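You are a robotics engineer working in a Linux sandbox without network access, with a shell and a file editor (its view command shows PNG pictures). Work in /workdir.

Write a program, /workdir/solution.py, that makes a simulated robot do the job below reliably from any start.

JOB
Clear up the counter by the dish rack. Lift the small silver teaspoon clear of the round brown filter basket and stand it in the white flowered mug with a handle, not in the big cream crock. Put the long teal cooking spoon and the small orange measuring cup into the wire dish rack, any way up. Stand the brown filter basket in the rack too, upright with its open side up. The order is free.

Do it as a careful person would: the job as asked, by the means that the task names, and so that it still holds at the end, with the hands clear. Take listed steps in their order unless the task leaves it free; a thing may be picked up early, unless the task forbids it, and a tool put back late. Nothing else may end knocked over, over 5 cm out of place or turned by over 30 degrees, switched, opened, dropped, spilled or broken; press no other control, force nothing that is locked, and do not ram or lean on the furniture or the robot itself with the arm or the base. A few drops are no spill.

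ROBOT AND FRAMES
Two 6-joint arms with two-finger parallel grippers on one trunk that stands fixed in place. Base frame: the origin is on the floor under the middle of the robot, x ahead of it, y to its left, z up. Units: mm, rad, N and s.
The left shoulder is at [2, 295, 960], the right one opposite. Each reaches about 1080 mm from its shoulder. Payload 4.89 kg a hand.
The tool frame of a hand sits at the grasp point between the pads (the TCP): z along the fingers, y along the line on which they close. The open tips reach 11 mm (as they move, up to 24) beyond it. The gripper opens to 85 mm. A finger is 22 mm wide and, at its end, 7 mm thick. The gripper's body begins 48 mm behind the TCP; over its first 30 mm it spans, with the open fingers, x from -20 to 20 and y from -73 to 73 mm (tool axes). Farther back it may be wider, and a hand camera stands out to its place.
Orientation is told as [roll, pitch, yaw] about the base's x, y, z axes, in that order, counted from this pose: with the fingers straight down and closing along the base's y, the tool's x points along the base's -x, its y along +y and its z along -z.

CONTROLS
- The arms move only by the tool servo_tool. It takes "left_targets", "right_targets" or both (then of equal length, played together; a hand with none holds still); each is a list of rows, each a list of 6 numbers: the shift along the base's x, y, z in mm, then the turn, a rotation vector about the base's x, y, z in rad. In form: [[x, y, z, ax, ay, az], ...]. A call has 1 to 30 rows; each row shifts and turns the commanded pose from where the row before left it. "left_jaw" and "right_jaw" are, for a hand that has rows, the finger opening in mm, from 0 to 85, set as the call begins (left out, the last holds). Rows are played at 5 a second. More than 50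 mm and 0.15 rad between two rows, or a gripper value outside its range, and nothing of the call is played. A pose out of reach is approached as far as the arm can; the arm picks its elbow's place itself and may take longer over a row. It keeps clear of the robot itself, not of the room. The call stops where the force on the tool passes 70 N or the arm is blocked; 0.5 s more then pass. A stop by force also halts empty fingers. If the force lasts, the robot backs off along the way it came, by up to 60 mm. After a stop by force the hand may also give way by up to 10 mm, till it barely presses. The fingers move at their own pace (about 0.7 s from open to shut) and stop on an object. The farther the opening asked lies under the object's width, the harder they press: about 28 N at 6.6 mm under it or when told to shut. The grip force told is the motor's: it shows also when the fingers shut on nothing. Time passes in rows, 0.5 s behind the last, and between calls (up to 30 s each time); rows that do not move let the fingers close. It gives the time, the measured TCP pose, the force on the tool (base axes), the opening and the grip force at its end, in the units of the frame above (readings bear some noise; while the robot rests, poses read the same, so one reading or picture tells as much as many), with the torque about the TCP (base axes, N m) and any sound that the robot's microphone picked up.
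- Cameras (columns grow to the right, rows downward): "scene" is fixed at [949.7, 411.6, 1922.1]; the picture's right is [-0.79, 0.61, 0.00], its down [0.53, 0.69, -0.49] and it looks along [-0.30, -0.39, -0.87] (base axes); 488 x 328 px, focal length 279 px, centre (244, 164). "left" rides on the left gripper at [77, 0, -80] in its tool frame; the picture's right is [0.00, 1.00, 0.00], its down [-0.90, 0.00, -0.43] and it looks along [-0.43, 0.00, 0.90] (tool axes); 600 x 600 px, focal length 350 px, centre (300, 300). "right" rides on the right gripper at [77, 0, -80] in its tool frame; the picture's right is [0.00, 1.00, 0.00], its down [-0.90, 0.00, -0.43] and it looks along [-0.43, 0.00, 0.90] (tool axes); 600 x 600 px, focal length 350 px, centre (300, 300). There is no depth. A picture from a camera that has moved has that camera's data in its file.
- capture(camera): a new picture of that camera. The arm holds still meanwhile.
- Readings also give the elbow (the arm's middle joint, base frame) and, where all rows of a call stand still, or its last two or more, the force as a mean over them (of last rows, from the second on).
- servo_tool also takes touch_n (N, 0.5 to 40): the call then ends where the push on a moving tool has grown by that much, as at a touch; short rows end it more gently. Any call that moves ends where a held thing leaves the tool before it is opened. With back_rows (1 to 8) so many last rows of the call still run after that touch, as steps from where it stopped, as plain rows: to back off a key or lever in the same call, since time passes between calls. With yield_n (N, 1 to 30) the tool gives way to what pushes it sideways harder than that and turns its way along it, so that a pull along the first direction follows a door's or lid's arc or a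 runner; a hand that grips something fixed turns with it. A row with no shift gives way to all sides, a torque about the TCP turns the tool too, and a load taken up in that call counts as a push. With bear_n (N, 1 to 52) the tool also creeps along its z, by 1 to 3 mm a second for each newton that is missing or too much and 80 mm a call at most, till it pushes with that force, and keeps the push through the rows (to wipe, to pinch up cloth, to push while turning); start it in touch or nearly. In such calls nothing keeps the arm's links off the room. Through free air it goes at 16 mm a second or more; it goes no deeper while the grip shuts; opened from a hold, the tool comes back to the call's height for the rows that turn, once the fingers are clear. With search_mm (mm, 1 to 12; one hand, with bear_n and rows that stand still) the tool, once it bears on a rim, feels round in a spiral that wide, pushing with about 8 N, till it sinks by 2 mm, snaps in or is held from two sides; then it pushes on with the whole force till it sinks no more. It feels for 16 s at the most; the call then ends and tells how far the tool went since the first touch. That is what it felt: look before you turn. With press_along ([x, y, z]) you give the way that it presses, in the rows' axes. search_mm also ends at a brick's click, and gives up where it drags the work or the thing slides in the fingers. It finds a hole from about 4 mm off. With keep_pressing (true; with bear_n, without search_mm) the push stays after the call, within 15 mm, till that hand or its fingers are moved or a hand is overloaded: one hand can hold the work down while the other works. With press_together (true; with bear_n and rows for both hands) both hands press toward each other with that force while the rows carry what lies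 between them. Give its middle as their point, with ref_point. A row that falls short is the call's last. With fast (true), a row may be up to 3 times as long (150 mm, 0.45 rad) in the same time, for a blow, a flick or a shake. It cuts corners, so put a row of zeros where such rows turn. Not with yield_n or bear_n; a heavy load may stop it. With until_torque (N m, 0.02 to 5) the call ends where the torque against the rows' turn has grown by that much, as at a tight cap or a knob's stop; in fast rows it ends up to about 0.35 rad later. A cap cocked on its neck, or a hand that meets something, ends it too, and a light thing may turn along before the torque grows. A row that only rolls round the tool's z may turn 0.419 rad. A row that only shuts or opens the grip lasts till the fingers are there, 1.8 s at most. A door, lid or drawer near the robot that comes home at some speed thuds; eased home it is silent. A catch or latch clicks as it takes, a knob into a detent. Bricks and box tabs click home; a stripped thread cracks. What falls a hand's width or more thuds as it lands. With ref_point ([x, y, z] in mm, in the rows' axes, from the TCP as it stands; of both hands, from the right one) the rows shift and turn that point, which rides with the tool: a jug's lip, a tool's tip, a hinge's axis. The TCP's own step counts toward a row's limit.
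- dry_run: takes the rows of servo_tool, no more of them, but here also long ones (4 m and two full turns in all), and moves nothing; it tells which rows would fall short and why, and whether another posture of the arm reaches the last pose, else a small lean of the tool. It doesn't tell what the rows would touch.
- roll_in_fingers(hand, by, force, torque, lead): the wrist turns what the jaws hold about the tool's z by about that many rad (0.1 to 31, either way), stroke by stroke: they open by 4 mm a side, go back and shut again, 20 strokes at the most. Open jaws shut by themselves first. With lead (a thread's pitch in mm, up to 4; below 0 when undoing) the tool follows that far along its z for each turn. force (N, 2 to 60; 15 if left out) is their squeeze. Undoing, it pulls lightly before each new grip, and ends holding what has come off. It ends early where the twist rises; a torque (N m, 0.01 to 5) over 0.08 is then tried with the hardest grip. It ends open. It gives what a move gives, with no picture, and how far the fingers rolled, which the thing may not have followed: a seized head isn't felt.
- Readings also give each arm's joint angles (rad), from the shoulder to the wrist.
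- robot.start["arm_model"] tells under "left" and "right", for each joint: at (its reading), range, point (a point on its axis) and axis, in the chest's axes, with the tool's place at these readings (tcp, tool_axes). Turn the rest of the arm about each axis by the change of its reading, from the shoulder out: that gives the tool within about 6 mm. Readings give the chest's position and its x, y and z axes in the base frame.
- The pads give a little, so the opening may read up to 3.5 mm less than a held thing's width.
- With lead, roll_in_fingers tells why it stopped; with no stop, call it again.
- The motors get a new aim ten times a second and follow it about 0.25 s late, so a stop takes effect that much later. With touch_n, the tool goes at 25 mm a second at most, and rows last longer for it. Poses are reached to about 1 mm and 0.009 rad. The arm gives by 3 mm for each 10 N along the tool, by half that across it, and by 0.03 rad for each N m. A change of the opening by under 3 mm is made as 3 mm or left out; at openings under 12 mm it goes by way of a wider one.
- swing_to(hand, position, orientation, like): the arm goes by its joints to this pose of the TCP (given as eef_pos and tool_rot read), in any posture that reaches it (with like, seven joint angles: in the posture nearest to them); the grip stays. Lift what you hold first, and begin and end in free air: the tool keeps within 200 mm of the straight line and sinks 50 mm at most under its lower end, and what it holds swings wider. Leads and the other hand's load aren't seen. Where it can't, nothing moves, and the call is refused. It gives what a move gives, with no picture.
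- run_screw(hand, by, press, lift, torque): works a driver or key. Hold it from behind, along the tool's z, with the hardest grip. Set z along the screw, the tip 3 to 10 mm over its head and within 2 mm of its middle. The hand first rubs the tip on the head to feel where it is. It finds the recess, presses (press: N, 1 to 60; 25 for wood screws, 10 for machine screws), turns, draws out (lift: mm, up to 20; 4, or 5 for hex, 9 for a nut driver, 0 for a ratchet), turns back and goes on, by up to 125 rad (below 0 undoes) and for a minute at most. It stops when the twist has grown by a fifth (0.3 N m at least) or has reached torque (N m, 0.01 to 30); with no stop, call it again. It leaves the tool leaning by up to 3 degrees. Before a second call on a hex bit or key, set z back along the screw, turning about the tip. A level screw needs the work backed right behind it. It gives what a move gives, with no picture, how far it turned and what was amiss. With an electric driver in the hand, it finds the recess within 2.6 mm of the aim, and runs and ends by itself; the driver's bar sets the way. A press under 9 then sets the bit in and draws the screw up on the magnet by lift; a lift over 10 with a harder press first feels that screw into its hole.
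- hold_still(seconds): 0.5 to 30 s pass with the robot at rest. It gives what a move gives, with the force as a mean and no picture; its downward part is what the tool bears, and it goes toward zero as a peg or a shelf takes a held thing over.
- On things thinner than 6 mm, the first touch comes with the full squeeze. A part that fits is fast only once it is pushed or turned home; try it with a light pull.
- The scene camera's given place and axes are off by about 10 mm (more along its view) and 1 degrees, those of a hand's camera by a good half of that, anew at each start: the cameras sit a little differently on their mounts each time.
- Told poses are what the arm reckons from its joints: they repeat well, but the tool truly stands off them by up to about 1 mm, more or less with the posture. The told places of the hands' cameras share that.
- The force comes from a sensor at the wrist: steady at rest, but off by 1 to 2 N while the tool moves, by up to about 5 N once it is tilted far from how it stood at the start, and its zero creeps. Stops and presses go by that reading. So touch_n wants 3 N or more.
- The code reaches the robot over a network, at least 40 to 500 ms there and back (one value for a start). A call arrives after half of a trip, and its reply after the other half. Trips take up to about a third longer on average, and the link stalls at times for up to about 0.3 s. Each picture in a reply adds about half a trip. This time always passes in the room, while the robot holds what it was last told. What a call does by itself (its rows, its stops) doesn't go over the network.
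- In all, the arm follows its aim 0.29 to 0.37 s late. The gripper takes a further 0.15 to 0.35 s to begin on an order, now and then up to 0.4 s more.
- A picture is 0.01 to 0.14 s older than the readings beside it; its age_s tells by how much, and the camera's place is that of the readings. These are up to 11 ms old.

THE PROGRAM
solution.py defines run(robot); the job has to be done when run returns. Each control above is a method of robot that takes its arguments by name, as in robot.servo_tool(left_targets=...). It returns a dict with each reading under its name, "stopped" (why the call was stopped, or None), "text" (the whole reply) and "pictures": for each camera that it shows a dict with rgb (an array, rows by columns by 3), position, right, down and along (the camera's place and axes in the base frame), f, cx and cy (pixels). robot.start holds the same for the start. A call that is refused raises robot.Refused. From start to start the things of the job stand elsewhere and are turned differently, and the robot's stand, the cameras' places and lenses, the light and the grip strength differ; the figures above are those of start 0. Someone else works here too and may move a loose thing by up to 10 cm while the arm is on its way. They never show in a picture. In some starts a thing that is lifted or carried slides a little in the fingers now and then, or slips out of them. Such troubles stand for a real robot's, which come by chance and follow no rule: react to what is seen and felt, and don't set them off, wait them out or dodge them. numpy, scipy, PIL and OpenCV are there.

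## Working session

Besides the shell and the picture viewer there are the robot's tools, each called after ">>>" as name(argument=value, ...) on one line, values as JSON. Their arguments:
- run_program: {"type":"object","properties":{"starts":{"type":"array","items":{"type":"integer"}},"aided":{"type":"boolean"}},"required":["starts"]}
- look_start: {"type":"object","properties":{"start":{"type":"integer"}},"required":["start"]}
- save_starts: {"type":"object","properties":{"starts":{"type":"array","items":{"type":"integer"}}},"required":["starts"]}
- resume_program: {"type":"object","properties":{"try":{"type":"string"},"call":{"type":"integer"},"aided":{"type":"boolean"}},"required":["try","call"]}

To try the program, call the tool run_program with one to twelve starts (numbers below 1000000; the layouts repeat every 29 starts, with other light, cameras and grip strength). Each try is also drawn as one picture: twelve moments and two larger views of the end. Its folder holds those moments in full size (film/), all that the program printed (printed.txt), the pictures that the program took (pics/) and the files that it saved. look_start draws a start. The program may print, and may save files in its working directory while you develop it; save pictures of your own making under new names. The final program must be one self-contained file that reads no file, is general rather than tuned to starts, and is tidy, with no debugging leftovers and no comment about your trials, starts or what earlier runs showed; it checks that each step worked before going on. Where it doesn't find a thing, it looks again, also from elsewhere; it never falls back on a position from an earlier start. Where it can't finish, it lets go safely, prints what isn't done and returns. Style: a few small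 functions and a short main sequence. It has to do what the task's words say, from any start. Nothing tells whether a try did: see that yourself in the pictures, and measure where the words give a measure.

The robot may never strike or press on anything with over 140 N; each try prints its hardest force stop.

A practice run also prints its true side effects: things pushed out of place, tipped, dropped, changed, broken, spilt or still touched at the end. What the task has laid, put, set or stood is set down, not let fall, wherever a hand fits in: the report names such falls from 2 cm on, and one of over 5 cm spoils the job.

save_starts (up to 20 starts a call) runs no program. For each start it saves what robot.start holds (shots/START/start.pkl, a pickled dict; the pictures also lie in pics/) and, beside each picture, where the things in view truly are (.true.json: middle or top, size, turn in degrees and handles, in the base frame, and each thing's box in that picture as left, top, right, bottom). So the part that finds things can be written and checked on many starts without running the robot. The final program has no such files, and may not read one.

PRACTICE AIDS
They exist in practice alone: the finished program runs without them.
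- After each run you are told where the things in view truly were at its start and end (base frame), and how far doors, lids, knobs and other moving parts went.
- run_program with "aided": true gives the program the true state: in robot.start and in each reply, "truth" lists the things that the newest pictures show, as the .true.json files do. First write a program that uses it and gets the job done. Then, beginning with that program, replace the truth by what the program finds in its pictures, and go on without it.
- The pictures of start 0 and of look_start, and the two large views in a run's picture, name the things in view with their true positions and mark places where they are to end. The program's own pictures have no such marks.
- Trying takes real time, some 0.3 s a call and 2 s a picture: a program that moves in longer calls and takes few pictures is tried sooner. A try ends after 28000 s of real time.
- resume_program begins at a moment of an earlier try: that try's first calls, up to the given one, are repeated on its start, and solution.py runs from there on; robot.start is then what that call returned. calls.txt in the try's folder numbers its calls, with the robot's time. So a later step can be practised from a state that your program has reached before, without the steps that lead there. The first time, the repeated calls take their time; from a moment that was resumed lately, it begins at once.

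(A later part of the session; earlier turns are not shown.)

```bash
cd /workdir && cat dev/main.py
```

```text
"""Clear the counter: teaspoon into the mug; cooking spoon, cup and filter basket into the dish rack.

The hand cameras are calibrated from a few views, and shape models are fitted to their pictures.
Grips and places are chosen for clearance and reach, and things are set down by touch.
Lengths are in mm and angles in degrees; poses are 4 x 4 matrices in the base frame.
"""
import itertools
from collections import namedtuple

import cv2
import numpy as np
from scipy.optimize import least_squares
from scipy.spatial import cKDTree
from scipy.spatial.transform import Rotation

SPOON, CUP, TEASPOON, BASKET, MUG, RACK = (
    "cooking spoon", "measuring cup", "teaspoon", "filter basket", "mug", "dish rack")
JOB = (SPOON, CUP, TEASPOON, BASKET)
TRIES = 5

COUNTER, RACK_FLOOR, MUG_FLOOR = 900.0, 912.0, 909.0
FREE_HEIGHT = 1050.0                    # above the rack's rail and all that stands on the counter
CAMERA = np.array([77.0, 0.0, -80.0])   # in the tool frame
CLEAR_ROWS = 345                        # the fingers hide the picture below this row
IMPOSSIBLE = 100.0                      # strain of a pose that collides or is out of reach
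X, Y, UP = np.eye(3)

# Boxes to keep clear of (lowest and highest corner), from the middle of the rack's foot.
BOXES = np.array([
    [[-204, -148, 0], [-197, 148, 121]], [[-204, -148, 0], [204, -141, 121]],       # rack walls
    [[-204, 141, 0], [204, 148, 121]], [[-204, -148, 0], [204, -124, 24]],
    [[-204, 124, 0], [204, 148, 24]], [[98, -125, 0], [260, 125, 230]],             # pan
    [[-295, -182, 0], [-287, 182, 16]], [[-295, -182, 0], [235, -174, 16]],         # drain tray's rim
    [[-67, -1200, 251], [400, -236, 900]], [[-100, -1200, 400], [0, -236, 500]],    # cupboard, knobs
    [[-45, -236, 410], [400, -160, 700]], [[15, -650, 0], [400, -260, 50]],         # shelf, baking tray
    [[-325, -1200, 0], [400, -668, 155]],                                           # crock's corner
], float)

# Where the cameras survey the rack and the counter from, and what they aim at, in the same frame.
SURVEY = {"left": ([[-300, 140, 350], [-260, 30, 350], [-350, -100, 350]], [-135, -10, 20]),
          "right": ([[-350, -290, 350], [-290, -450, 390], [-330, -600, 350]], [-175, -430, 30])}

rng = np.random.default_rng(0)


class Trouble(Exception):
    """A step did not work."""


# ---------------------------------------------------------------- geometry

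def unit(v):
    return v / np.maximum(np.linalg.norm(v, axis=-1, keepdims=True), 1e-9)


def shift(offset):
    offset = np.asarray(offset, float)
    pose = np.tile(np.eye(4), offset.shape[:-1] + (1, 1))
    pose[..., :3, 3] = offset
    return pose


def turn(axis, degrees):
    vector = np.radians(degrees)[..., None] * axis
    pose = shift(0 * vector)
    pose[..., :3, :3] = Rotation.from_rotvec(vector.reshape(-1, 3)).as_matrix().reshape(pose[..., :3, :3].shape)
    return pose


def carry(pose, points):
    return points @ np.swapaxes(pose[..., :3, :3], -1, -2) + pose[..., None, :3, 3]


def thing_pose(state):
    """Pose of a thing from its x, y, z, heading, tilt and spin about its own axis."""
    return shift(state[..., :3]) @ turn(UP, state[..., 3]) @ turn(Y, state[..., 4]) @ turn(UP, state[..., 5])


def tool_pose(state):
    """Pose of a tool from its x, y, z, lean about x and y, and yaw; all zero points straight down."""
    return shift(state[..., :3]) @ turn(state[..., 3:] * [1, 1, 0], 1.0) @ turn(UP, state[..., 5]) @ turn(Y, 180.0)


def tool_state(pose):
    axis = unit(np.cross(-UP, pose[..., :3, 2]))
    lean = np.degrees(np.arccos(np.clip(-pose[..., 2, 2], -1, 1)))
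    level = turn(axis, -lean) @ pose
    yaw = np.degrees(np.arctan2(-level[..., 0, 1], level[..., 1, 1]))
    return np.concatenate([pose[..., :3, 3], axis[..., :2] * lean[..., None], yaw[..., None]], -1)


def path(poses, step):
    """Tool poses along straight legs; the wrist never turns the way round that meets its stop."""
    states = tool_state(np.array(poses))
    legs = [np.linspace(a, b, 2 + int(max(np.linalg.norm((b - a)[:3]) / step, np.linalg.norm((b - a)[3:]) / 7)))[1:]
            for a, b in zip(states, states[1:])]
    return tool_pose(np.vstack([states[:1], *legs]))


def aim(eye, target):
    """Tool pose that has the camera at eye and the target in the clear part of its picture."""
    way = unit(target - eye)
    lean = turn(unit(np.cross(-UP, way)), np.degrees(np.arccos(-way[2])))
    return shift(eye) @ lean @ turn(Y, 189.0) @ shift(-CAMERA)


def climb(score, states, steps, spread, finest, brood=40):
    """Improve states side by side by ever smaller random steps; gives the better ones, the best first."""
    while spread > finest:
        shape = (len(states), brood, len(steps))
        tries = states[:, None] + spread * steps * rng.normal(size=shape) * rng.random(shape) ** 2
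        tries[:, 0] = states
        scores = score(tries.reshape(-1, len(steps))).reshape(shape[:2])
        keep = np.argsort(-scores.max(axis=1))[:max(6, int(0.9 * len(states)))]
        states, spread = tries[keep, scores.argmax(axis=1)[keep]], 0.88 * spread
    return states


def best_few(score, states, count):
    scores = np.concatenate([score(part) for part in np.array_split(states, 1 + len(states) // 5000)])
    return states[np.argsort(-scores)[:count]]


# ---------------------------------------------------------------- models (z is a thing's axis)

def dashes(corners, step):
    """Middles and directions of short pieces of a polyline."""
    far = np.r_[0, np.cumsum(np.linalg.norm(np.diff(corners, axis=0), axis=1))]
    at = np.linspace(0, far[-1], 2 + int(far[-1] / step))
    dots = np.stack([np.interp(at, far, c) for c in np.transpose(corners)], 1)
    return np.stack([(dots[1:] + dots[:-1]) / 2, unit(np.diff(dots, axis=0))], 1)


def oval(centre, a, b, step):
    angle = np.linspace(0, 2 * np.pi, 60)
    return dashes(centre + np.outer(np.cos(angle), a) + np.outer(np.sin(angle), b), step)


def vessel(top, foot, height):
    """Outline and skin of a round, open thing."""
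    def ring(radius, part, step):
        return oval((part - 0.5) * height * UP, radius * X, radius * Y, step)
    outline = [ring(top, 1, top / 5), ring(top - 3, 1, top / 4), ring(foot, 0, foot / 3)]
    wall = [ring(foot + (top - foot) * part - 1, part, 4) for part in np.linspace(0, 1, int(height / 4))]
    return np.vstack(outline), np.vstack(wall)[:, 0]


def spoon(length, bowl, breadth, neck, end, rise):
    top, throat = length / 2, bowl - length / 2
    handle = dashes([[0, neck, throat], [0, end, top], [0, -end, top], [0, -neck, throat]], length / 40)
    outline = np.vstack([handle, oval([rise, 0, throat - bowl / 2], breadth / 2 * Y, bowl / 2 * UP, length / 30)])
    ends = outline[np.abs(outline[:, 1, 1]) > 0.7]  # count fourfold: they tell a spoon from a long edge
    return np.vstack([outline, ends, ends, ends]), np.vstack([outline[:, 0] * [1, part, 1] for part in (0.9, 0.4)])


def mug():
    outline, skin = vessel(39.5, 36, 95)
    handle = np.array([[38, 0, 32], [66, 0, 32], [74, 0, 15], [72, 0, -10], [58, 0, -26], [38, 0, -28]])
    sides = np.vstack([dashes(handle + 6 * side * Y, 7) for side in (-1, 1)])
    return np.vstack([outline, sides]), np.vstack([skin, sides[:, 0]])


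def rack():
    side = np.array([[200, 145, 0], [-175, 145, 0], [-193, 138, 0], [-200, 120, 0]])
    rail = np.vstack([side, side[::-1] * [1, -1, 1]])
    wires = [dashes([[x, -110, 12], [x, 110, 12]], 45) for x in range(-168, 60, 30)]
    tray = dashes([[-100, 184, 15], [-289, 184, 15], [-289, -184, 15], [-100, -184, 15]], 25)
    outline = np.vstack([dashes(rail + 118 * UP, 14), dashes(rail + 68 * UP, 20), *wires, tray])
    return outline, outline[:, 0]


# colour: ranges of hue and saturation; rests: tilts at which it lies still;
# steps: how freely a fit changes each part of its state; seen: the match from which it counts as found
Model = namedtuple("Model", "outline skin colour rests steps seen")
MODELS = {
    SPOON: Model(*spoon(236, 87, 64, 6, 6, 4), (160, 205, 0.35, 1), [90], [1, 1, 1, 0.6, 0.6, 2], 0.4),
    CUP: Model(*vessel(26.5, 23, 35), (-10, 25, 0.58, 1), [0, 85, 180], [1, 1, 1, 6, 3, 0], 0.4),
    TEASPOON: Model(*spoon(135, 43, 28, 3.5, 7, 5), None, [90], [1, 1, 1, 1, 1, 0.5], 0.45),
    BASKET: Model(*vessel(48, 41, 65), (22, 50, 0.55, 1), [0, 85, 180], [1, 1, 1, 4, 2, 0], 0.3),
    MUG: Model(*mug(), (-60, 300, 0, 0.22), [0], [1, 1, 0, 4, 0, 0], 0.45),
    RACK: Model(*rack(), None, [0], [1, 1, 0, 0.3, 0, 0], 0.25),
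}

# The pads close across the thing's axis, radius off it and height along it, depth beyond the TCP.
Grip = namedtuple("Grip", "radius height depth jaw widths")
GRIPS = {
    SPOON: Grip(0, -10, 16, 21, (6, 17)),
    CUP: Grip(0, 0, 13, 76, (40, 58)),
    TEASPOON: Grip(0, 63, 14, 26, (0.6, 17)),
    BASKET: Grip(45.5, 32.5, 0, 30, (1, 14)),
}
SPOTS = {SPOON: [-40, 80], CUP: [-30, -10], BASKET: [-120, -60]}  # in the rack, leaving room for each other


# ---------------------------------------------------------------- seeing

class View:
    """A hand camera's picture, corrected for the error of the camera's mount."""

    def __init__(self, picture, mount):
        axes = Rotation.from_matrix(np.c_[picture["right"], picture["down"], picture["along"]])
        self.eye = picture["position"] + axes.apply(mount[:3])
        self.axes = (axes * Rotation.from_rotvec(mount[3:], degrees=True)).as_matrix()
        self.focal, self.centre = picture["f"], complex(picture["cx"] - 0.5, picture["cy"] - 0.5)
        self.rgb = picture["rgb"][:CLEAR_ROWS]
        self.layers = {}

    def pixels(self, points):
        """Where points show, as column + 1j * row."""
        p = (points - np.float32(self.eye)) @ np.float32(self.axes)
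        return self.centre + self.focal * (p[..., 0] + 1j * p[..., 1]) / np.maximum(p[..., 2], 1)

    def rays(self, pixels):
        p = (pixels - self.centre) / self.focal
        return unit(np.c_[p.real, p.imag, np.ones(len(p))] @ self.axes.T)

    def sample(self, colour, blur, pixels):
        """The map of a colour (None: of edges) at these pixels; the last channel is 1 inside the picture."""
        if (colour, blur) not in self.layers:
            image = cv2.GaussianBlur(np.float32(self.rgb) / 255, (0, 0), 0.8)
            layer = np.dstack([colour_map(image, colour) if colour else edge_map(image), np.ones(image.shape[:2])])
            self.layers[colour, blur] = cv2.GaussianBlur(np.float32(layer), (0, 0), blur)
        return cv2.remap(self.layers[colour, blur], np.float32(pixels.real), np.float32(pixels.imag), cv2.INTER_LINEAR)


def edge_map(image):
    """Strength and doubled direction of the edges."""
    slope = cv2.Sobel(image, -1, 1, 0, scale=1 / 8) + 1j * cv2.Sobel(image, -1, 0, 1, scale=1 / 8)
    square = (slope ** 2).mean(axis=2)
    square /= np.abs(square) + 0.02 ** 2
    return np.dstack([square.real, square.imag])


def colour_map(image, colour):
    hue, saturation, value = cv2.split(cv2.cvtColor(image, cv2.COLOR_RGB2HSV))
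    inside = ((hue - colour[0]) % 360 <= colour[1] - colour[0]) & (saturation >= colour[2]) & (saturation <= colour[3])
    return np.where(value < 0.15, 0.3, inside)


def match(name, poses, views, blur=1.0, count=200):
    """How well the pictures show the thing's outline and colour at each pose, from 0 to 1."""
    model, poses = MODELS[name], np.float32(poses)
    outline, skin = (np.float32(p[np.linspace(0, len(p) - 1, min(len(p), count)).astype(int)]) for p in model[:2])
    points, ahead, body = (carry(poses, p) for p in (outline[:, 0], outline.sum(axis=1), skin))
    edges = colours = 0
    for view in views:
        at = view.pixels(points)
        way = np.exp(2j * np.angle(view.pixels(ahead) - at))
        edge = view.sample(None, blur, at)
        edges += np.stack([-edge[..., 0] * way.real - edge[..., 1] * way.imag, edge[..., 2]]).mean(axis=2)
        if model.colour:
            colours += view.sample(model.colour, blur, view.pixels(body)).mean(axis=1).T
    parts = [edges, colours] if model.colour else [edges]
    return np.prod([np.maximum(total, 0) / np.maximum(seen, min(2, 0.5 * len(views)))
                    for total, seen in parts], axis=0) ** (1 / len(parts))


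def fit(name, states, views):
    """The state near one of those given that the pictures show best, and its match."""
    def score(blur, count):
        return lambda tries: match(name, thing_pose(tries), views, blur, count)
    steps = np.array(MODELS[name].steps)
    states = climb(score(3.0, 40), best_few(score(4.0, 24), states, 60), steps, 25, 3)
    state = climb(score(1.0, 120), states, steps, 8, 0.5)[0]
    return state, match(name, thing_pose(state[None]), views)[0]


def lowest(name, states):
    """How far the thing reaches below its middle."""
    return -(thing_pose(states)[..., 2, :3] @ MODELS[name].skin[::7].T).min(axis=-1)


def scatter(name, places, floors, tilts):
    """States of the thing at these places, turned at random, resting on one of the floors."""
    count = len(places)
    states = np.c_[places, rng.choice(floors, count), rng.uniform(-180, 180, count),
                   rng.choice(tilts, count), rng.choice([0, 180], count)]
    states[:, 2] += lowest(name, states)
    return states


def haunts(name, scene):
    """Where the thing may be, the likelier first: places, floors and tilts."""
    def near(other):
        return scene[other][:2] + rng.normal(0, 12, (12000, 2))

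    def over(low, high, count):
        return scene[RACK][:2] + rng.uniform(low, high, (count, 2))
    if name == MUG:
        yield over([-310, -700], [40, -200], 20000), [COUNTER], [0]
    elif name != TEASPOON:
        tilts = [*MODELS[name].rests] * 12 + [*range(0, 180, 15)]
        yield over([-320, -680], [100, 180], 20000), [COUNTER, RACK_FLOOR, RACK_FLOOR + 50], tilts
    else:
        if MUG in scene:
            yield near(MUG), [MUG_FLOOR], range(10, 45, 3)
        if BASKET in scene:
            yield near(BASKET), [scene[BASKET][2] + 32.5], [90]
            yield near(BASKET), [scene[BASKET][2] - 30], range(35, 70, 3)
        yield over([-310, -680], [40, -200], 250000), [COUNTER], [90]
        yield over([-280, -170], [100, 170], 150000), [COUNTER + 4, RACK_FLOOR], [90]


def find(name, scene, views):
    """The thing's state, or None if the pictures don't show it."""
    for places, floors, tilts in haunts(name, scene):
        state, _ = fit(name, scatter(name, places, floors, tilts), views)
        turned = scatter(name, state[:2] + rng.normal(0, 3, (2000, 2)), floors, tilts)
        state, score = fit(name, np.vstack([state, turned]), views)
        if score > MODELS[name].seen:
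            return state
    return None


def feature_pairs(pictures):
    """Pixels of the same features in every two pictures."""
    sift = cv2.SIFT_create(contrastThreshold=0.02, enable_precise_upscale=True)
    free = np.zeros(pictures[0]["rgb"].shape[:2], np.uint8)
    free[:CLEAR_ROWS] = free[:520, 215:390] = 1  # the room also shows between the open fingers
< truncated lines 321-440 >
...rn (room.strain(hand, poses, jaw, load) + 0.4 * room.strain(hand, shift(105 * UP) @ poses, jaw)
            + 0.15 * np.hypot(state[:, 3], state[:, 4]) + (state[:, 5] / 60) ** 4)


def hold_cost(name, poses, choices):
    """How unsure the hold is: a lean keeps the pads high on a rod; a flat handle rolls unless met squarely."""
    off_flat = np.abs(choices[:, 0] % 180 - 90)
    if name == TEASPOON:
        return np.minimum(0.6 * off_flat, 25 + 2 * (90 - off_flat))
    return np.degrees(np.arccos(np.clip(-poses[:, 2, 2], -1, 1))) * (name == SPOON)


def place_cost(hand, name, scene, room, grasps, states):
    poses = goal_poses(name, states) @ grasps
    detour = np.linalg.norm(states[:, :2] - scene[RACK][:2] - SPOTS[name], axis=1) if name in SPOTS else 0
    return stance_cost(hand, room, poses, GRIPS[name].jaw, load_of(name, grasps)) + 0.25 * detour


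def cheapest(cost, low, high, seeds=None):
    """The choice between low and high that costs least, and that cost."""
    def score(choices):
        return -cost(np.clip(choices, low, high))
    seeds = best_few(score, rng.uniform(low, high, (3000, len(low))) if seeds is None else seeds, 30)
    best = np.clip(climb(score, seeds, (high - low) / 100, 30, 0.7, brood=24)[0], low, high)
    return best, cost(best[None])[0]


def plan_grasp(hand, name, scene):
    """The grasp with which the thing can best be both taken and set down, and its cost."""
    def pick_cost(choices):
        poses = thing_pose(scene[name]) @ grasps_of(name, choices)
        return stance_cost(hand, full, poses, GRIPS[name].jaw) + hold_cost(name, poses, choices)

    def cost(choices):
        grasps = grasps_of(name, choices[:, :3])
        return pick_cost(choices[:, :3]) + place_cost(hand, name, scene, rest, grasps, choices[:, 3:])
    full, rest = Room(scene), Room(scene, without=name)
    low, high = (np.r_[360 * side, 150 * side, side, end] for side, end in zip((-1, 1), goal_range(name, scene)))
    seeds = rng.uniform(low, high, (6000, 9))
    seeds[:, :3] = rng.choice(best_few(lambda choices: -pick_cost(choices), seeds[:, :3], 150), len(seeds))
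    best, total = cheapest(cost, low, high, seeds)
    return grasps_of(name, best[None, :3])[0], total


def plan_place(hand, name, scene, grasp):
    """The tool pose at which the held thing rests in its place."""
    room = Room(scene, without=name)
    best, cost = cheapest(lambda states: place_cost(hand, name, scene, room, grasp, states), *goal_range(name, scene))
    if cost > 1.5 * IMPOSSIBLE:
        raise Trouble("there is no room to set it down")
    return goal_poses(name, best[None])[0] @ grasp


def easiest(hand, room, routes, jaw, load):
    """The route with the least strain; its first pose, where the hand may be in touch, doesn't count."""
    strains = [room.strain(hand, path(route, 12)[1:], jaw, load) for route in routes]
    best = np.argmin([strain.max() + strain.mean() + 0.05 * len(strain) for strain in strains])
    if strains[best].max() > IMPOSSIBLE:
        raise Trouble("there is no free way")
    return routes[best]


def way_out(hand, room, pose, jaw, load=None, axial=False):
    """Poses from a tight place up into free air: first straight up or back along the tool, then aslant."""
    bottom = carry(pose, hand_balls(jaw)[:, :3] if load is None else load)[:, 2].min()
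    rise, first = max(FREE_HEIGHT - bottom, 30), -pose[:3, 2] if axial else UP
    routes = [[pose, shift(min(straight, rise) * first) @ pose, shift(rise * UP - back * X) @ pose]
              for straight in ((25, 40) if axial else (25, 60, 105, 150)) for back in (0, 35, 70, 110)]
    return easiest(hand, room, routes, jaw, load)


# ---------------------------------------------------------------- acting

class Hand:
    def __init__(self, robot, side):
        self.robot, self.side, self.sign = robot, side, 1 if side == "left" else -1
        self.reading = robot.start
        self.base = np.add(robot.start["chest position"], [60, 420 * self.sign, 0])
        self.park = tool_pose(np.array([480, 310 * self.sign, 1230, 0, -10, 0.0]))
        self.mount = np.zeros(6)
        self.load = None  # points of the held thing in the tool frame

    @property
    def pose(self):
        pose = shift(self.reading[f"{self.side}_eef_pos"])
        pose[:3, :3] = Rotation.from_euler("xyz", self.reading[f"{self.side}_tool_rot"]).as_matrix()
        return pose @ turn(Y, 180.0)

    @property
    def width(self):
        return self.reading[f"{self.side}_width"]

    def look(self):
        return self.robot.capture(camera=self.side)["pictures"][self.side]

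    def grip(self, jaw):
        self.reading = self.robot.servo_tool(**{f"{self.side}_targets": [[0] * 6], f"{self.side}_jaw": jaw})

    def move(self, *goals, step=35, **options):
        """Go through the poses, or as far as a touch if touch_n is given; gives the mm left to the last."""
        poses = path([self.pose, *goals], step)
        turns = Rotation.from_matrix(poses[:, :3, :3])
        rows = np.c_[np.diff(poses[:, :3, 3], axis=0), (turns[1:] * turns[:-1].inv()).as_rotvec()]
        for first in range(0, len(rows), 30):
            self.reading = self.robot.servo_tool(**{f"{self.side}_targets": rows[first:first + 30].tolist()}, **options)
            stop = self.reading["stopped"]
            if self.load is not None and ("left the tool" in (stop or "") or self.width < 0.5):
                self.load = None
                raise Trouble("it slipped out of the fingers")
            if stop and "touch_n" not in options:
                raise Trouble(stop)
            if stop:
                break
        return np.linalg.norm((self.pose - goals[-1])[:3, 3])

    def travel(self, room, goal):
        """Go to a pose in free air, by a detour if need be."""
        detours = [shift([-back, 0, up]) for back in (0, 60, 140) for up in (0, 50)]
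        routes = [[self.pose, detour @ self.pose, detour @ goal, goal] for detour in detours]
        if self.move(*easiest(self, room, routes, self.width, self.load)[1:]) > 10:
            raise Trouble("the arm fell short")

    def feel(self, route, beyond=0):
        """Go down a way out to its start or to a touch; gives how many mm short the hand stopped."""
        goal, near = route[0], route[1]
        way = unit((goal - near)[:3, 3])
        short = self.move(near, shift(-22 * way) @ goal, step=8, touch_n=7)
        if short > 6:
            return short + 22
        return self.move(shift(beyond * way) @ goal, step=2, touch_n=4) - beyond

    def withdraw(self, room):
        """Leave whatever is near and go back in front of the robot."""
        if self.pose[2, 3] < FREE_HEIGHT + 20:
            self.move(*way_out(self, room, self.pose, self.width, self.load)[1:])
        if np.linalg.norm(self.pose - self.park) > 10:
            self.travel(room, self.park)

    def calibrate(self):
        """Find how the camera sits on its mount; gives the views taken for that."""
        pictures = [self.robot.start["pictures"][self.side]]
        stands = np.array([[540, 0, 1250, 0, 18, 0], [540, -70, 1210, 22, -4, 60], [540, 70, 1210, -22, -4, -60],
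                           [500, 60, 1290, -6, -17, 0], [590, -60, 1220, 5, -22, 0], [620, 0, 1180, 0, -8, 0]], float)
        for extra in range(3):
            for stand in stands + rng.uniform(-10, 10, stands.shape) * extra:
                self.move(tool_pose(stand + [0, 250 * self.sign, 0, 0, 0, 0]), step=45)
                pictures.append(self.look())
            self.mount, agreeing = fit_mount(pictures)
            if agreeing > 300:
                self.move(self.park)
                return [View(picture, self.mount) for picture in pictures]
        raise Trouble(f"the {self.side} camera could not be calibrated")

    def watch(self, room, eyes, target):
        """Views of the target from the given places."""
        views = []
        for eye in eyes:
            self.travel(room, aim(eye, target))
            views.append(View(self.look(), self.mount))
        return views


def find_rack(hand):
    for _ in range(3):
        views = hand.calibrate()
        count = 20000
        states = np.c_[rng.uniform([800, -50], [1100, 320], (count, 2)), np.full(count, COUNTER),
                       rng.normal(0, 4, count), np.zeros((count, 2))]
        state, score = fit(RACK, states, views)
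        if score > MODELS[RACK].seen:
            return state
    raise Trouble("the dish rack was not found")


def survey(hands, rack_state):
    """The states of all things that are in sight, and the views; a missing one is sought from elsewhere too."""
    scene, views = {RACK: rack_state}, []
    for stray in (0, 35):
        for hand in hands:
            eyes, target = (np.add(points, rack_state[:3]) for points in SURVEY[hand.side])
            views += hand.watch(Room(scene), eyes + stray * rng.uniform([-2, -1, -1], [0, 1, 0], eyes.shape), target)
            hand.withdraw(Room(scene))
        scene[RACK], _ = fit(RACK, rack_state + rng.normal(0, 8, (200, 6)) * MODELS[RACK].steps, views)
        for name in (MUG, BASKET, CUP, SPOON, TEASPOON):
            if name not in scene and (state := find(name, scene, views)) is not None:
                scene[name] = state
        if len(scene) == len(MODELS):
            break
    return scene, views


def choose_grasp(hands, name, scene):
    """The nearer hand that can do the move, and its grasp."""
    on_left = scene[name][1] > scene[RACK][1] - 170
    for hand in hands if on_left else hands[::-1]:
        grasp, cost = plan_grasp(hand, name, scene)
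        if cost < 1.8 * IMPOSSIBLE:
            return hand, grasp
    raise Trouble("no hand can get at it")


def pick_up(hand, name, scene, views, grasp):
    """Take the thing and lift it into free air; gives the grasp that the hand really has."""
    grip, full, rest = GRIPS[name], Room(scene), Room(scene, without=name)
    route = way_out(hand, full, thing_pose(scene[name]) @ grasp, grip.jaw, axial=True)
    lift = way_out(hand, rest, route[0], grip.widths[1], load_of(name, grasp))
    hand.grip(grip.jaw)
    hand.travel(full, route[-1])
    close = [View(hand.look(), hand.mount)]
    state, _ = fit(name, scene[name][None], views + close)
    if match(name, thing_pose(state[None]), close, 3.0)[0] < 0.5 * MODELS[name].seen:
        raise Trouble("it is no longer where it was")
    nudge = shift((state - scene[name])[:3] + UP)
    short = hand.feel([nudge @ pose for pose in route])
    if short < 12:
        hand.grip(0)
    if not grip.widths[0] < hand.width < grip.widths[1]:
        hand.grip(grip.jaw)
        hand.move(*(nudge @ pose for pose in route[1 + (short > 30):]))
        raise Trouble("the fingers did not get hold of it")
    grasp = np.linalg.inv(nudge @ thing_pose(scene[name])) @ hand.pose
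    hand.load = load_of(name, grasp)
    hand.move(shift(20 * UP) @ hand.pose, *lift[1:], step=20)
    return grasp


def check_over_mug(hand, other, scene, grasp):
    """With the other hand's camera, see where the mug is now and how the teaspoon sits in the fingers."""
    held = hand.pose @ np.linalg.inv(grasp)
    target = (held[:3, 3] + scene[MUG][:3]) / 2 + 20 * UP
    eyes = target + np.array([[-290, 260, 150], [-210, 400, 200]]) * [1, other.sign, 1]
    views = other.watch(Room(scene, without=TEASPOON), eyes, target)
    scene[MUG] = find(MUG, scene, views)
    if scene[MUG] is None:
        del scene[MUG]
        raise Trouble("the mug is no longer where it was")
    pinch = hand.pose @ shift(GRIPS[TEASPOON].depth * UP)
    slid = pinch @ shift(rng.normal(0, 3, (4000, 3))) @ turn(Y, rng.normal(0, 15, 4000)) @ np.linalg.inv(pinch) @ held
    states = np.c_[slid[:, :3, 3], Rotation.from_matrix(slid[:, :3, :3]).as_euler("ZYZ", degrees=True)]
    state, score = fit(TEASPOON, states, views)
    return np.linalg.inv(thing_pose(state)) @ hand.pose if score > MODELS[TEASPOON].seen else grasp


def set_down(hand, name, room, goal):
    """Lower the held thing until it rests at the goal, and let go."""
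    route = way_out(hand, room, goal, GRIPS[name].jaw, hand.load)
    hand.travel(room, route[-1])
    if hand.feel(route, beyond=12) > 22:
        hand.move(route[-1])
        raise Trouble("something is in the way")
    hand.load = None
    hand.grip(GRIPS[name].jaw)
    hand.move(*route[1:], step=20)


def put_away(hands, name, scene, views):
    """Move one thing to its place; if that fails on the way, put it back."""
    if name not in scene or (name == TEASPOON and MUG not in scene):
        raise Trouble("it or its place was not found")
    hand, grasp = choose_grasp(hands, name, scene)
    grasp = pick_up(hand, name, scene, views, grasp)
    try:
        goal = plan_place(hand, name, scene, grasp)
        if name == TEASPOON:
            room = Room(scene, without=name)
            hand.travel(room, way_out(hand, room, goal, GRIPS[name].jaw, hand.load)[-1])
            grasp = check_over_mug(hand, hands[hand is hands[0]], scene, grasp)
            hand.load, goal = load_of(name, grasp), plan_place(hand, name, scene, grasp)
        set_down(hand, name, Room(scene, without=name), goal)
    except Trouble:
        if hand.load is not None:
            set_down(hand, name, Room({RACK: scene[RACK]}), thing_pose(scene[name]) @ grasp)
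        raise


def in_place(name, scene):
    if name not in scene or (name == TEASPOON and MUG not in scene):
        return False
    pose = thing_pose(scene[name])
    points = carry(pose, MODELS[name].skin)
    if name == TEASPOON:
        tip = points[points[:, 2].argmin()]
        return np.linalg.norm((tip - scene[MUG][:3])[:2]) < 40 and tip[2] < MUG_FLOOR + 25 and abs(pose[2, 2]) > 0.6
    x, y, z = carry(np.linalg.inv(thing_pose(scene[RACK])), points).T
    inside = np.abs(x).max() < 205 and np.abs(y).max() < 150 and z.min() < 30 and z.mean() < 70
    return inside and (name != BASKET or pose[2, 2] > 0.96)


def run(robot):
    hands = [Hand(robot, "left"), Hand(robot, "right")]
    tries, set_down_well, todo = dict.fromkeys(JOB, 0), set(), list(JOB)
    try:
        scene = {RACK: find_rack(hands[0])}
        hands[1].calibrate()
        while True:
            scene, views = survey(hands, scene[RACK])
            todo = [name for name in JOB if name not in set_down_well or not in_place(name, scene)]
            name = next((name for name in todo if tries[name] < TRIES), None)
            if name is None:
                break
            tries[name] += 1
            set_down_well.discard(name)
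            try:
                put_away(hands, name, scene, views)
                set_down_well.add(name)
            except Trouble as trouble:
                print(f"{name}: {trouble}")
            for hand in hands:
                hand.withdraw(Room(scene, without=name))
    except (Trouble, robot.Refused) as trouble:
        print(f"stopped: {trouble}")
    print("not done: " + ", ".join(todo) if todo else "done")
```

```bash
cd /workdir && cat dev/tail.py dev/build.sh; ls runs; ls runs/010_start0; cat runs/010_start0/log.txt | cut -c1-260 | head -80
```

```text
# ================= development wrapper (not part of the final program)
import time, pickle, traceback
np.set_printoptions(precision=1, suppress=True, linewidth=200)
_LOG = open("log.txt", "w")
def log(*a): print(*a, file=_LOG, flush=True)
class _Proxy:
    def __init__(s, r): s.r = r; s.start = r.start; s.Refused = r.Refused; s.n = 0; s.hook = None
    def capture(s, **k):
        s.n += 1; return s.r.capture(**k)
    def servo_tool(s, **k):
        s.n += 1
        l = s.r.servo_tool(**k); h = "left" if "left_targets" in k else "right"
        p = shift(l[h + "_eef_pos"]); p[:3, :3] = Rotation.from_euler("xyz", l[h + "_tool_rot"]).as_matrix()
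        log(" ", s.n, h[0], len(k[h + "_targets"]), {a: b for a, b in k.items() if "targets" not in a} or "", l["clock"], tool_state(p @ turn(Y, 180.0)),
            "F", l[h + "_contact_force"], "w", l[h + "_width"], l[h + "_gripper_force"], (l["stopped"] or "")[:90], *[x for x in l["text"].split("\n") if "heard" in x])
        return l
def _wrap(name, show):
    f = globals()[name]
    def g(*a, **k):
        t = time.process_time()
        try: r = f(*a, **k)
        except Trouble as e:
            log(name, "TROUBLE", e); raise
        log(name, show(r, *a, **k), "t", round(time.process_time() - t, 1)); return r
    globals()[name] = g
_SURVEYS = []
def _show_survey(r, *a):
    sc, views = r
    _SURVEYS.append((dict(sc), [(v.eye, v.axes, v.focal, v.centre, v.rgb) for v in views])); pickle.dump(_SURVEYS, open("surveys.pkl", "wb"))
    return "".join(f"\n     {n} {q} {match(n, thing_pose(q[None]), views)[0]:.2f}" for n, q in sc.items())
_wrap("survey", _show_survey)
_wrap("fit_mount", lambda r, *a: r)
_wrap("find_rack", lambda r, *a: r)
_wrap("plan_grasp", lambda r, h, n, sc: (h.side, n, round(r[1]), tool_state(thing_pose(sc[n]) @ r[0])))
_wrap("plan_place", lambda r, *a: tool_state(r))
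_wrap("pick_up", lambda r, h, n, sc, v, g: (r - g)[:3, 3])
_wrap("check_over_mug", lambda r, h, o, sc, g: (sc[MUG], carry(np.linalg.inv(r), np.array([[0, 0, -67.], [0, 0, 67]])).ravel(), carry(np.linalg.inv(g), np.array([[0, 0, -67.], [0, 0, 67]])).ravel()))
_wrap("set_down", lambda r, *a: "")
_match = match
def match(name, poses, views, blur=1.0, count=200):
    r = _match(name, poses, views, blur, count)
    if len(poses) == 1 and _VERB: log("       m", name, len(views), blur, poses[0, :3, 3], poses[0, :3, 2].round(2).tolist(), round(float(r[0]), 2))
    return r
_VERB = True
_run = run
def run(robot):
    _run(_Proxy(robot))
#!/bin/bash
cd /workdir; cat dev/main.py dev/tail.py "$@" > solution.py
003_start0
004_start0
004_start4
004_start8
004_start9
005_start0
006_start0
007_start1
007_start10
007_start12
007_start2
007_start3
007_start4
007_start6
007_start9
008_start1
008_start11
008_start13
008_start16
008_start18
008_start25
008_start27
008_start28
008_start5
008_start7
009_start0
009_start9
010_start0
calls.txt
film
film.png
log.txt
pics
printed.txt
solution.py
  1 r 12  95.0 [ 718.   -91.1 1002.1   75.5   -2.3    6.7] F [1.1, -0.4, 7.2] w 85.0 0.0 
truth ([696.0, 97.0, 911.0], -177.0, 0, [904.0, 918.0])
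  2 l 3  96.5 [682.4  87.  971.9  -3.1 -18.3 -87.7] F [-0.5, -0.1, -0.4] w 11.9 27.9 
truth ([690.0, 97.0, 951.0], -177.0, 0, [943.0, 958.0])
  3 l 8  99.1 [682.3  86.3 982.   -3.2 -18.4 -87.7] F [0.0, -0.1, -1.2] w 11.9 27.9 
  4 l 8  101.4 [682.2  86.1 972.3  -3.2 -18.4 -87.7] F [0.0, 0.0, -0.5] w 11.9 27.6 
truth ([690.0, 97.0, 951.0], -177.0, 0, [943.0, 959.0])
  5 l 8  104.0 [682.5  86.1 981.9  -3.2 -18.4 -87.7] F [-0.3, 0.6, -0.8] w 11.9 28.0 
  6 l 8  106.3 [682.7  86.1 972.3  -3.2 -18.4 -87.7] F [0.0, 0.3, -0.2] w 11.9 27.2 
truth ([690.0, 97.0, 951.0], -177.0, 0, [943.0, 959.0])
  7 l 8  108.8 [682.6  86.7 982.2  -3.2 -18.4 -87.7] F [-0.4, -0.3, -0.9] w 11.9 28.3 
  8 l 8  110.6 [682.4  86.5 980.9  -3.2 -18.5 -87.7] F [-0.2, -0.3, -0.3] w 0.0 21.7 stopped in row 7 (left hand): the held thing left the tool; the commanded pose is now the 
```

```bash
cd /workdir && sed -n 315,445p dev/main.py
```

```text
def feature_pairs(pictures):
    """Pixels of the same features in every two pictures."""
    sift = cv2.SIFT_create(contrastThreshold=0.02, enable_precise_upscale=True)
    free = np.zeros(pictures[0]["rgb"].shape[:2], np.uint8)
    free[:CLEAR_ROWS] = free[:520, 215:390] = 1  # the room also shows between the open fingers
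    features = [sift.detectAndCompute(p["rgb"], free) for p in pictures]
    pairs = []
    for (i, (keys, looks)), (j, (other_keys, other_looks)) in itertools.combinations(enumerate(features), 2):
        if min(len(keys), len(other_keys)) > 10:
            same = [a for a, b in cv2.BFMatcher().knnMatch(looks, other_looks, k=2) if a.distance < 0.7 * b.distance]
            pairs.append((i, j, np.array([complex(*keys[m.queryIdx].pt) for m in same]),
                          np.array([complex(*other_keys[m.trainIdx].pt) for m in same])))
    return [pair for pair in pairs if len(pair[2]) > 10]


def fit_mount(pictures):
    """The shift and turn of a camera that make its rays to common features meet, and how many meet."""
    def misses(mount):
        views, out = [View(p, mount) for p in pictures], [mount * usual ** -1 / 10]
        for i, j, first, second in pairs:
            line, a, b = unit(views[j].eye - views[i].eye), views[i].rays(first), views[j].rays(second)
            across = np.linalg.norm(np.c_[np.cross(line, a), np.cross(line, b)], axis=1)
            out.append(views[i].focal * (np.cross(a, b) @ line) / across)
        return np.concatenate(out)
    pairs, usual, mount = feature_pairs(pictures), np.repeat([6, 0.5], 3), np.zeros(6)
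    for pixels in (4, 1, 0.4):
        mount = least_squares(misses, mount, loss="cauchy", f_scale=pixels, x_scale=usual).x
    return mount, np.sum(np.abs(misses(mount)) < 0.5)


# ---------------------------------------------------------------- planning

def hand_balls(jaw):
    """Balls that cover a hand, in the tool frame: x, y, z, radius and how close each may come to things."""
    half, tip = jaw / 2, 24.4 - 13.4 * (jaw / 85) ** 2.5
    links = [(half + 17, tip - 47), (0.3 * jaw + 36, -46 - 0.18 * jaw), (0.11 * jaw + 54, -68 - 0.22 * jaw)]
    pads = [(x, side * (half + r), tip - back, r, 3) for side in (-1, 1) for x in (-7.5, 0, 7.5)
            for back, r in ((3.5, 3.5), (13, 3.5), (26, 4))]
    fingers = [(x, side * y, z, 11, 1.5) for side in (-1, 1) for x in (-9, 9) for y, z in links]
    body = [(0, 22, -75, 22, 1), (0, -22, -75, 22, 1), (84, 0, -100, 22, 1), (-40, 0, -102, 26, 1)]
    return np.array(pads + fingers + body + [(0, 0, -back, 42, 1) for back in range(125, 300, 34)])


def arm_posture(hand, poses):
    """Points along the wrist and forearm, the reach to spare and the wrist's roll, for tool poses."""
    wrist = poses[..., :3, 3] - 242 * poses[..., :3, 2]
    x, y = np.moveaxis((wrist - hand.base)[..., :2], -1, 0)
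    heading = np.arctan2(y, x) + hand.sign * np.arcsin(134 / np.maximum(np.hypot(x, y), 134))
    ahead = np.stack([np.cos(heading), np.sin(heading), 0 * x], -1)
    across = np.cross(UP, ahead)
    link = unit(np.cross(across, poses[..., :3, 2]))
    knuckle = wrist + 100 * link
    far, high = np.sum((knuckle - hand.base) * ahead, -1), (knuckle - hand.base)[..., 2]
    span = np.hypot(far, high)
    rise = np.arctan2(high, far) + np.arccos(np.clip((425 ** 2 + span ** 2 - 392 ** 2) / (850 * span), -1, 1))
    elbow = hand.base + 425 * (np.cos(rise)[..., None] * ahead + np.sin(rise)[..., None] * UP)
    end = knuckle + 127 * hand.sign * across
    points = [(wrist + knuckle) / 2, knuckle + 20 * link, (knuckle + end) / 2]
    points += [end + part * (elbow - end) for part in np.linspace(0, 0.75, 6)]
    roll = np.degrees(np.arccos(np.clip(np.sum(link * poses[..., :3, 0], -1), -1, 1)))
    return np.stack(points, -2), 425 + 392 - span, roll


class Room:
    """What a hand has to keep clear of: the fixed boxes and the things of a scene."""

    def __init__(self, scene, without=None):
        skins = [carry(thing_pose(scene[name]), MODELS[name].skin) for name in scene if name not in (RACK, without)]
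        self.things = cKDTree(np.vstack([np.zeros((1, 3)), *skins]))
        self.to_rack = np.linalg.inv(thing_pose(scene[RACK]))

    def distance(self, points):
        flat = points.reshape(-1, 3)
        x, y, z = np.float32(carry(self.to_rack, flat).T)
        least = self.things.query(flat, distance_upper_bound=65)[0] ** 2
        for low, high in np.float32(BOXES):
            least = np.minimum(least, sum((c - np.clip(c, a, b)) ** 2 for c, a, b in zip((x, y, z), low, high)))
        return np.sqrt(least).reshape(points.shape[:-1])

    def strain(self, hand, poses, jaw, load=None):
        """0 where the arm, hand and load (points in the tool frame) are well clear and within easy reach."""
        balls, (arm, spare, roll) = hand_balls(jaw), arm_posture(hand, poses)
        centres = carry(poses, balls[:, :3])
        above = centres[..., 2] - COUNTER + 18 * (balls[:, 4] > 2)  # the pads may go down till they touch
        gaps = [((np.minimum(self.distance(centres), above) - balls[:, 3]) * balls[:, 4]).min(axis=-1),
                self.distance(arm).min(axis=-1) - 45, spare - 3, 168 - roll]
        if load is not None:
            gaps.append(0.8 * self.distance(carry(poses, load)).min(axis=-1) - 1)
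        return IMPOSSIBLE * (np.clip(1 - np.array(gaps) / 16, 0, None) ** 2).max(axis=0)


def load_of(name, grasps):
    """Points of a held thing in the tool frame; a grasp is the tool's pose in the thing's frame."""
    skin = MODELS[name].skin
    return carry(np.linalg.inv(grasps), skin[np.linspace(0, len(skin) - 1, 50).astype(int)])


def grasps_of(name, choices):
    """Grasps from their spin about the thing's axis, pitch about the closing line and the camera's side."""
    grip, (spin, pitch, side) = GRIPS[name], choices.T
    return (turn(UP, spin) @ shift([0, grip.radius, grip.height]) @ turn(Y, 180 + pitch)
            @ turn(UP, 180.0 * (side > 0)) @ shift(-grip.depth * UP))


def goal_range(name, scene):
    """Lowest and highest state in which the thing may be set down."""
    if name == TEASPOON:
        middle, leeway = [*scene[MUG][:2], 0, 0, 16, 0], [15, 15, 0, 180, 4, 180]
    else:
        tilt = np.degrees(np.arccos(np.cos(np.radians(scene[name][4]))))
        tilt = 0 if name == BASKET else min(MODELS[name].rests, key=lambda rest: abs(rest - tilt))
        spin = 180 * (thing_pose(scene[name])[2, 0] > 0)
        middle, leeway = [*scene[RACK][:2] + [-45, 0], 0, 0, tilt, spin], [125, 100, 0, 180, 0, 0]
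    return np.subtract(middle, leeway), np.add(middle, leeway)


def goal_poses(name, states):
    height = (MUG_FLOOR if name == TEASPOON else RACK_FLOOR) + lowest(name, states)
    return thing_pose(np.c_[states[:, :2], height, states[:, 3:]])


def stance_cost(hand, room, poses, jaw, load=None):
    """Strain of standing at the poses and of rising from them, and a little for leaning and turning."""
    state = tool_state(poses)
    return (room.strain(hand, poses, jaw, load) + 0.4 * room.strain(hand, shift(105 * UP) @ poses, jaw)
            + 0.15 * np.hypot(state[:, 3], state[:, 4]) + (state[:, 5] / 60) ** 4)


def hold_cost(name, poses, choices):
    """How unsure the hold is: a lean keeps the pads high on a rod; a flat handle rolls unless met squarely."""
    off_flat = np.abs(choices[:, 0] % 180 - 90)
```

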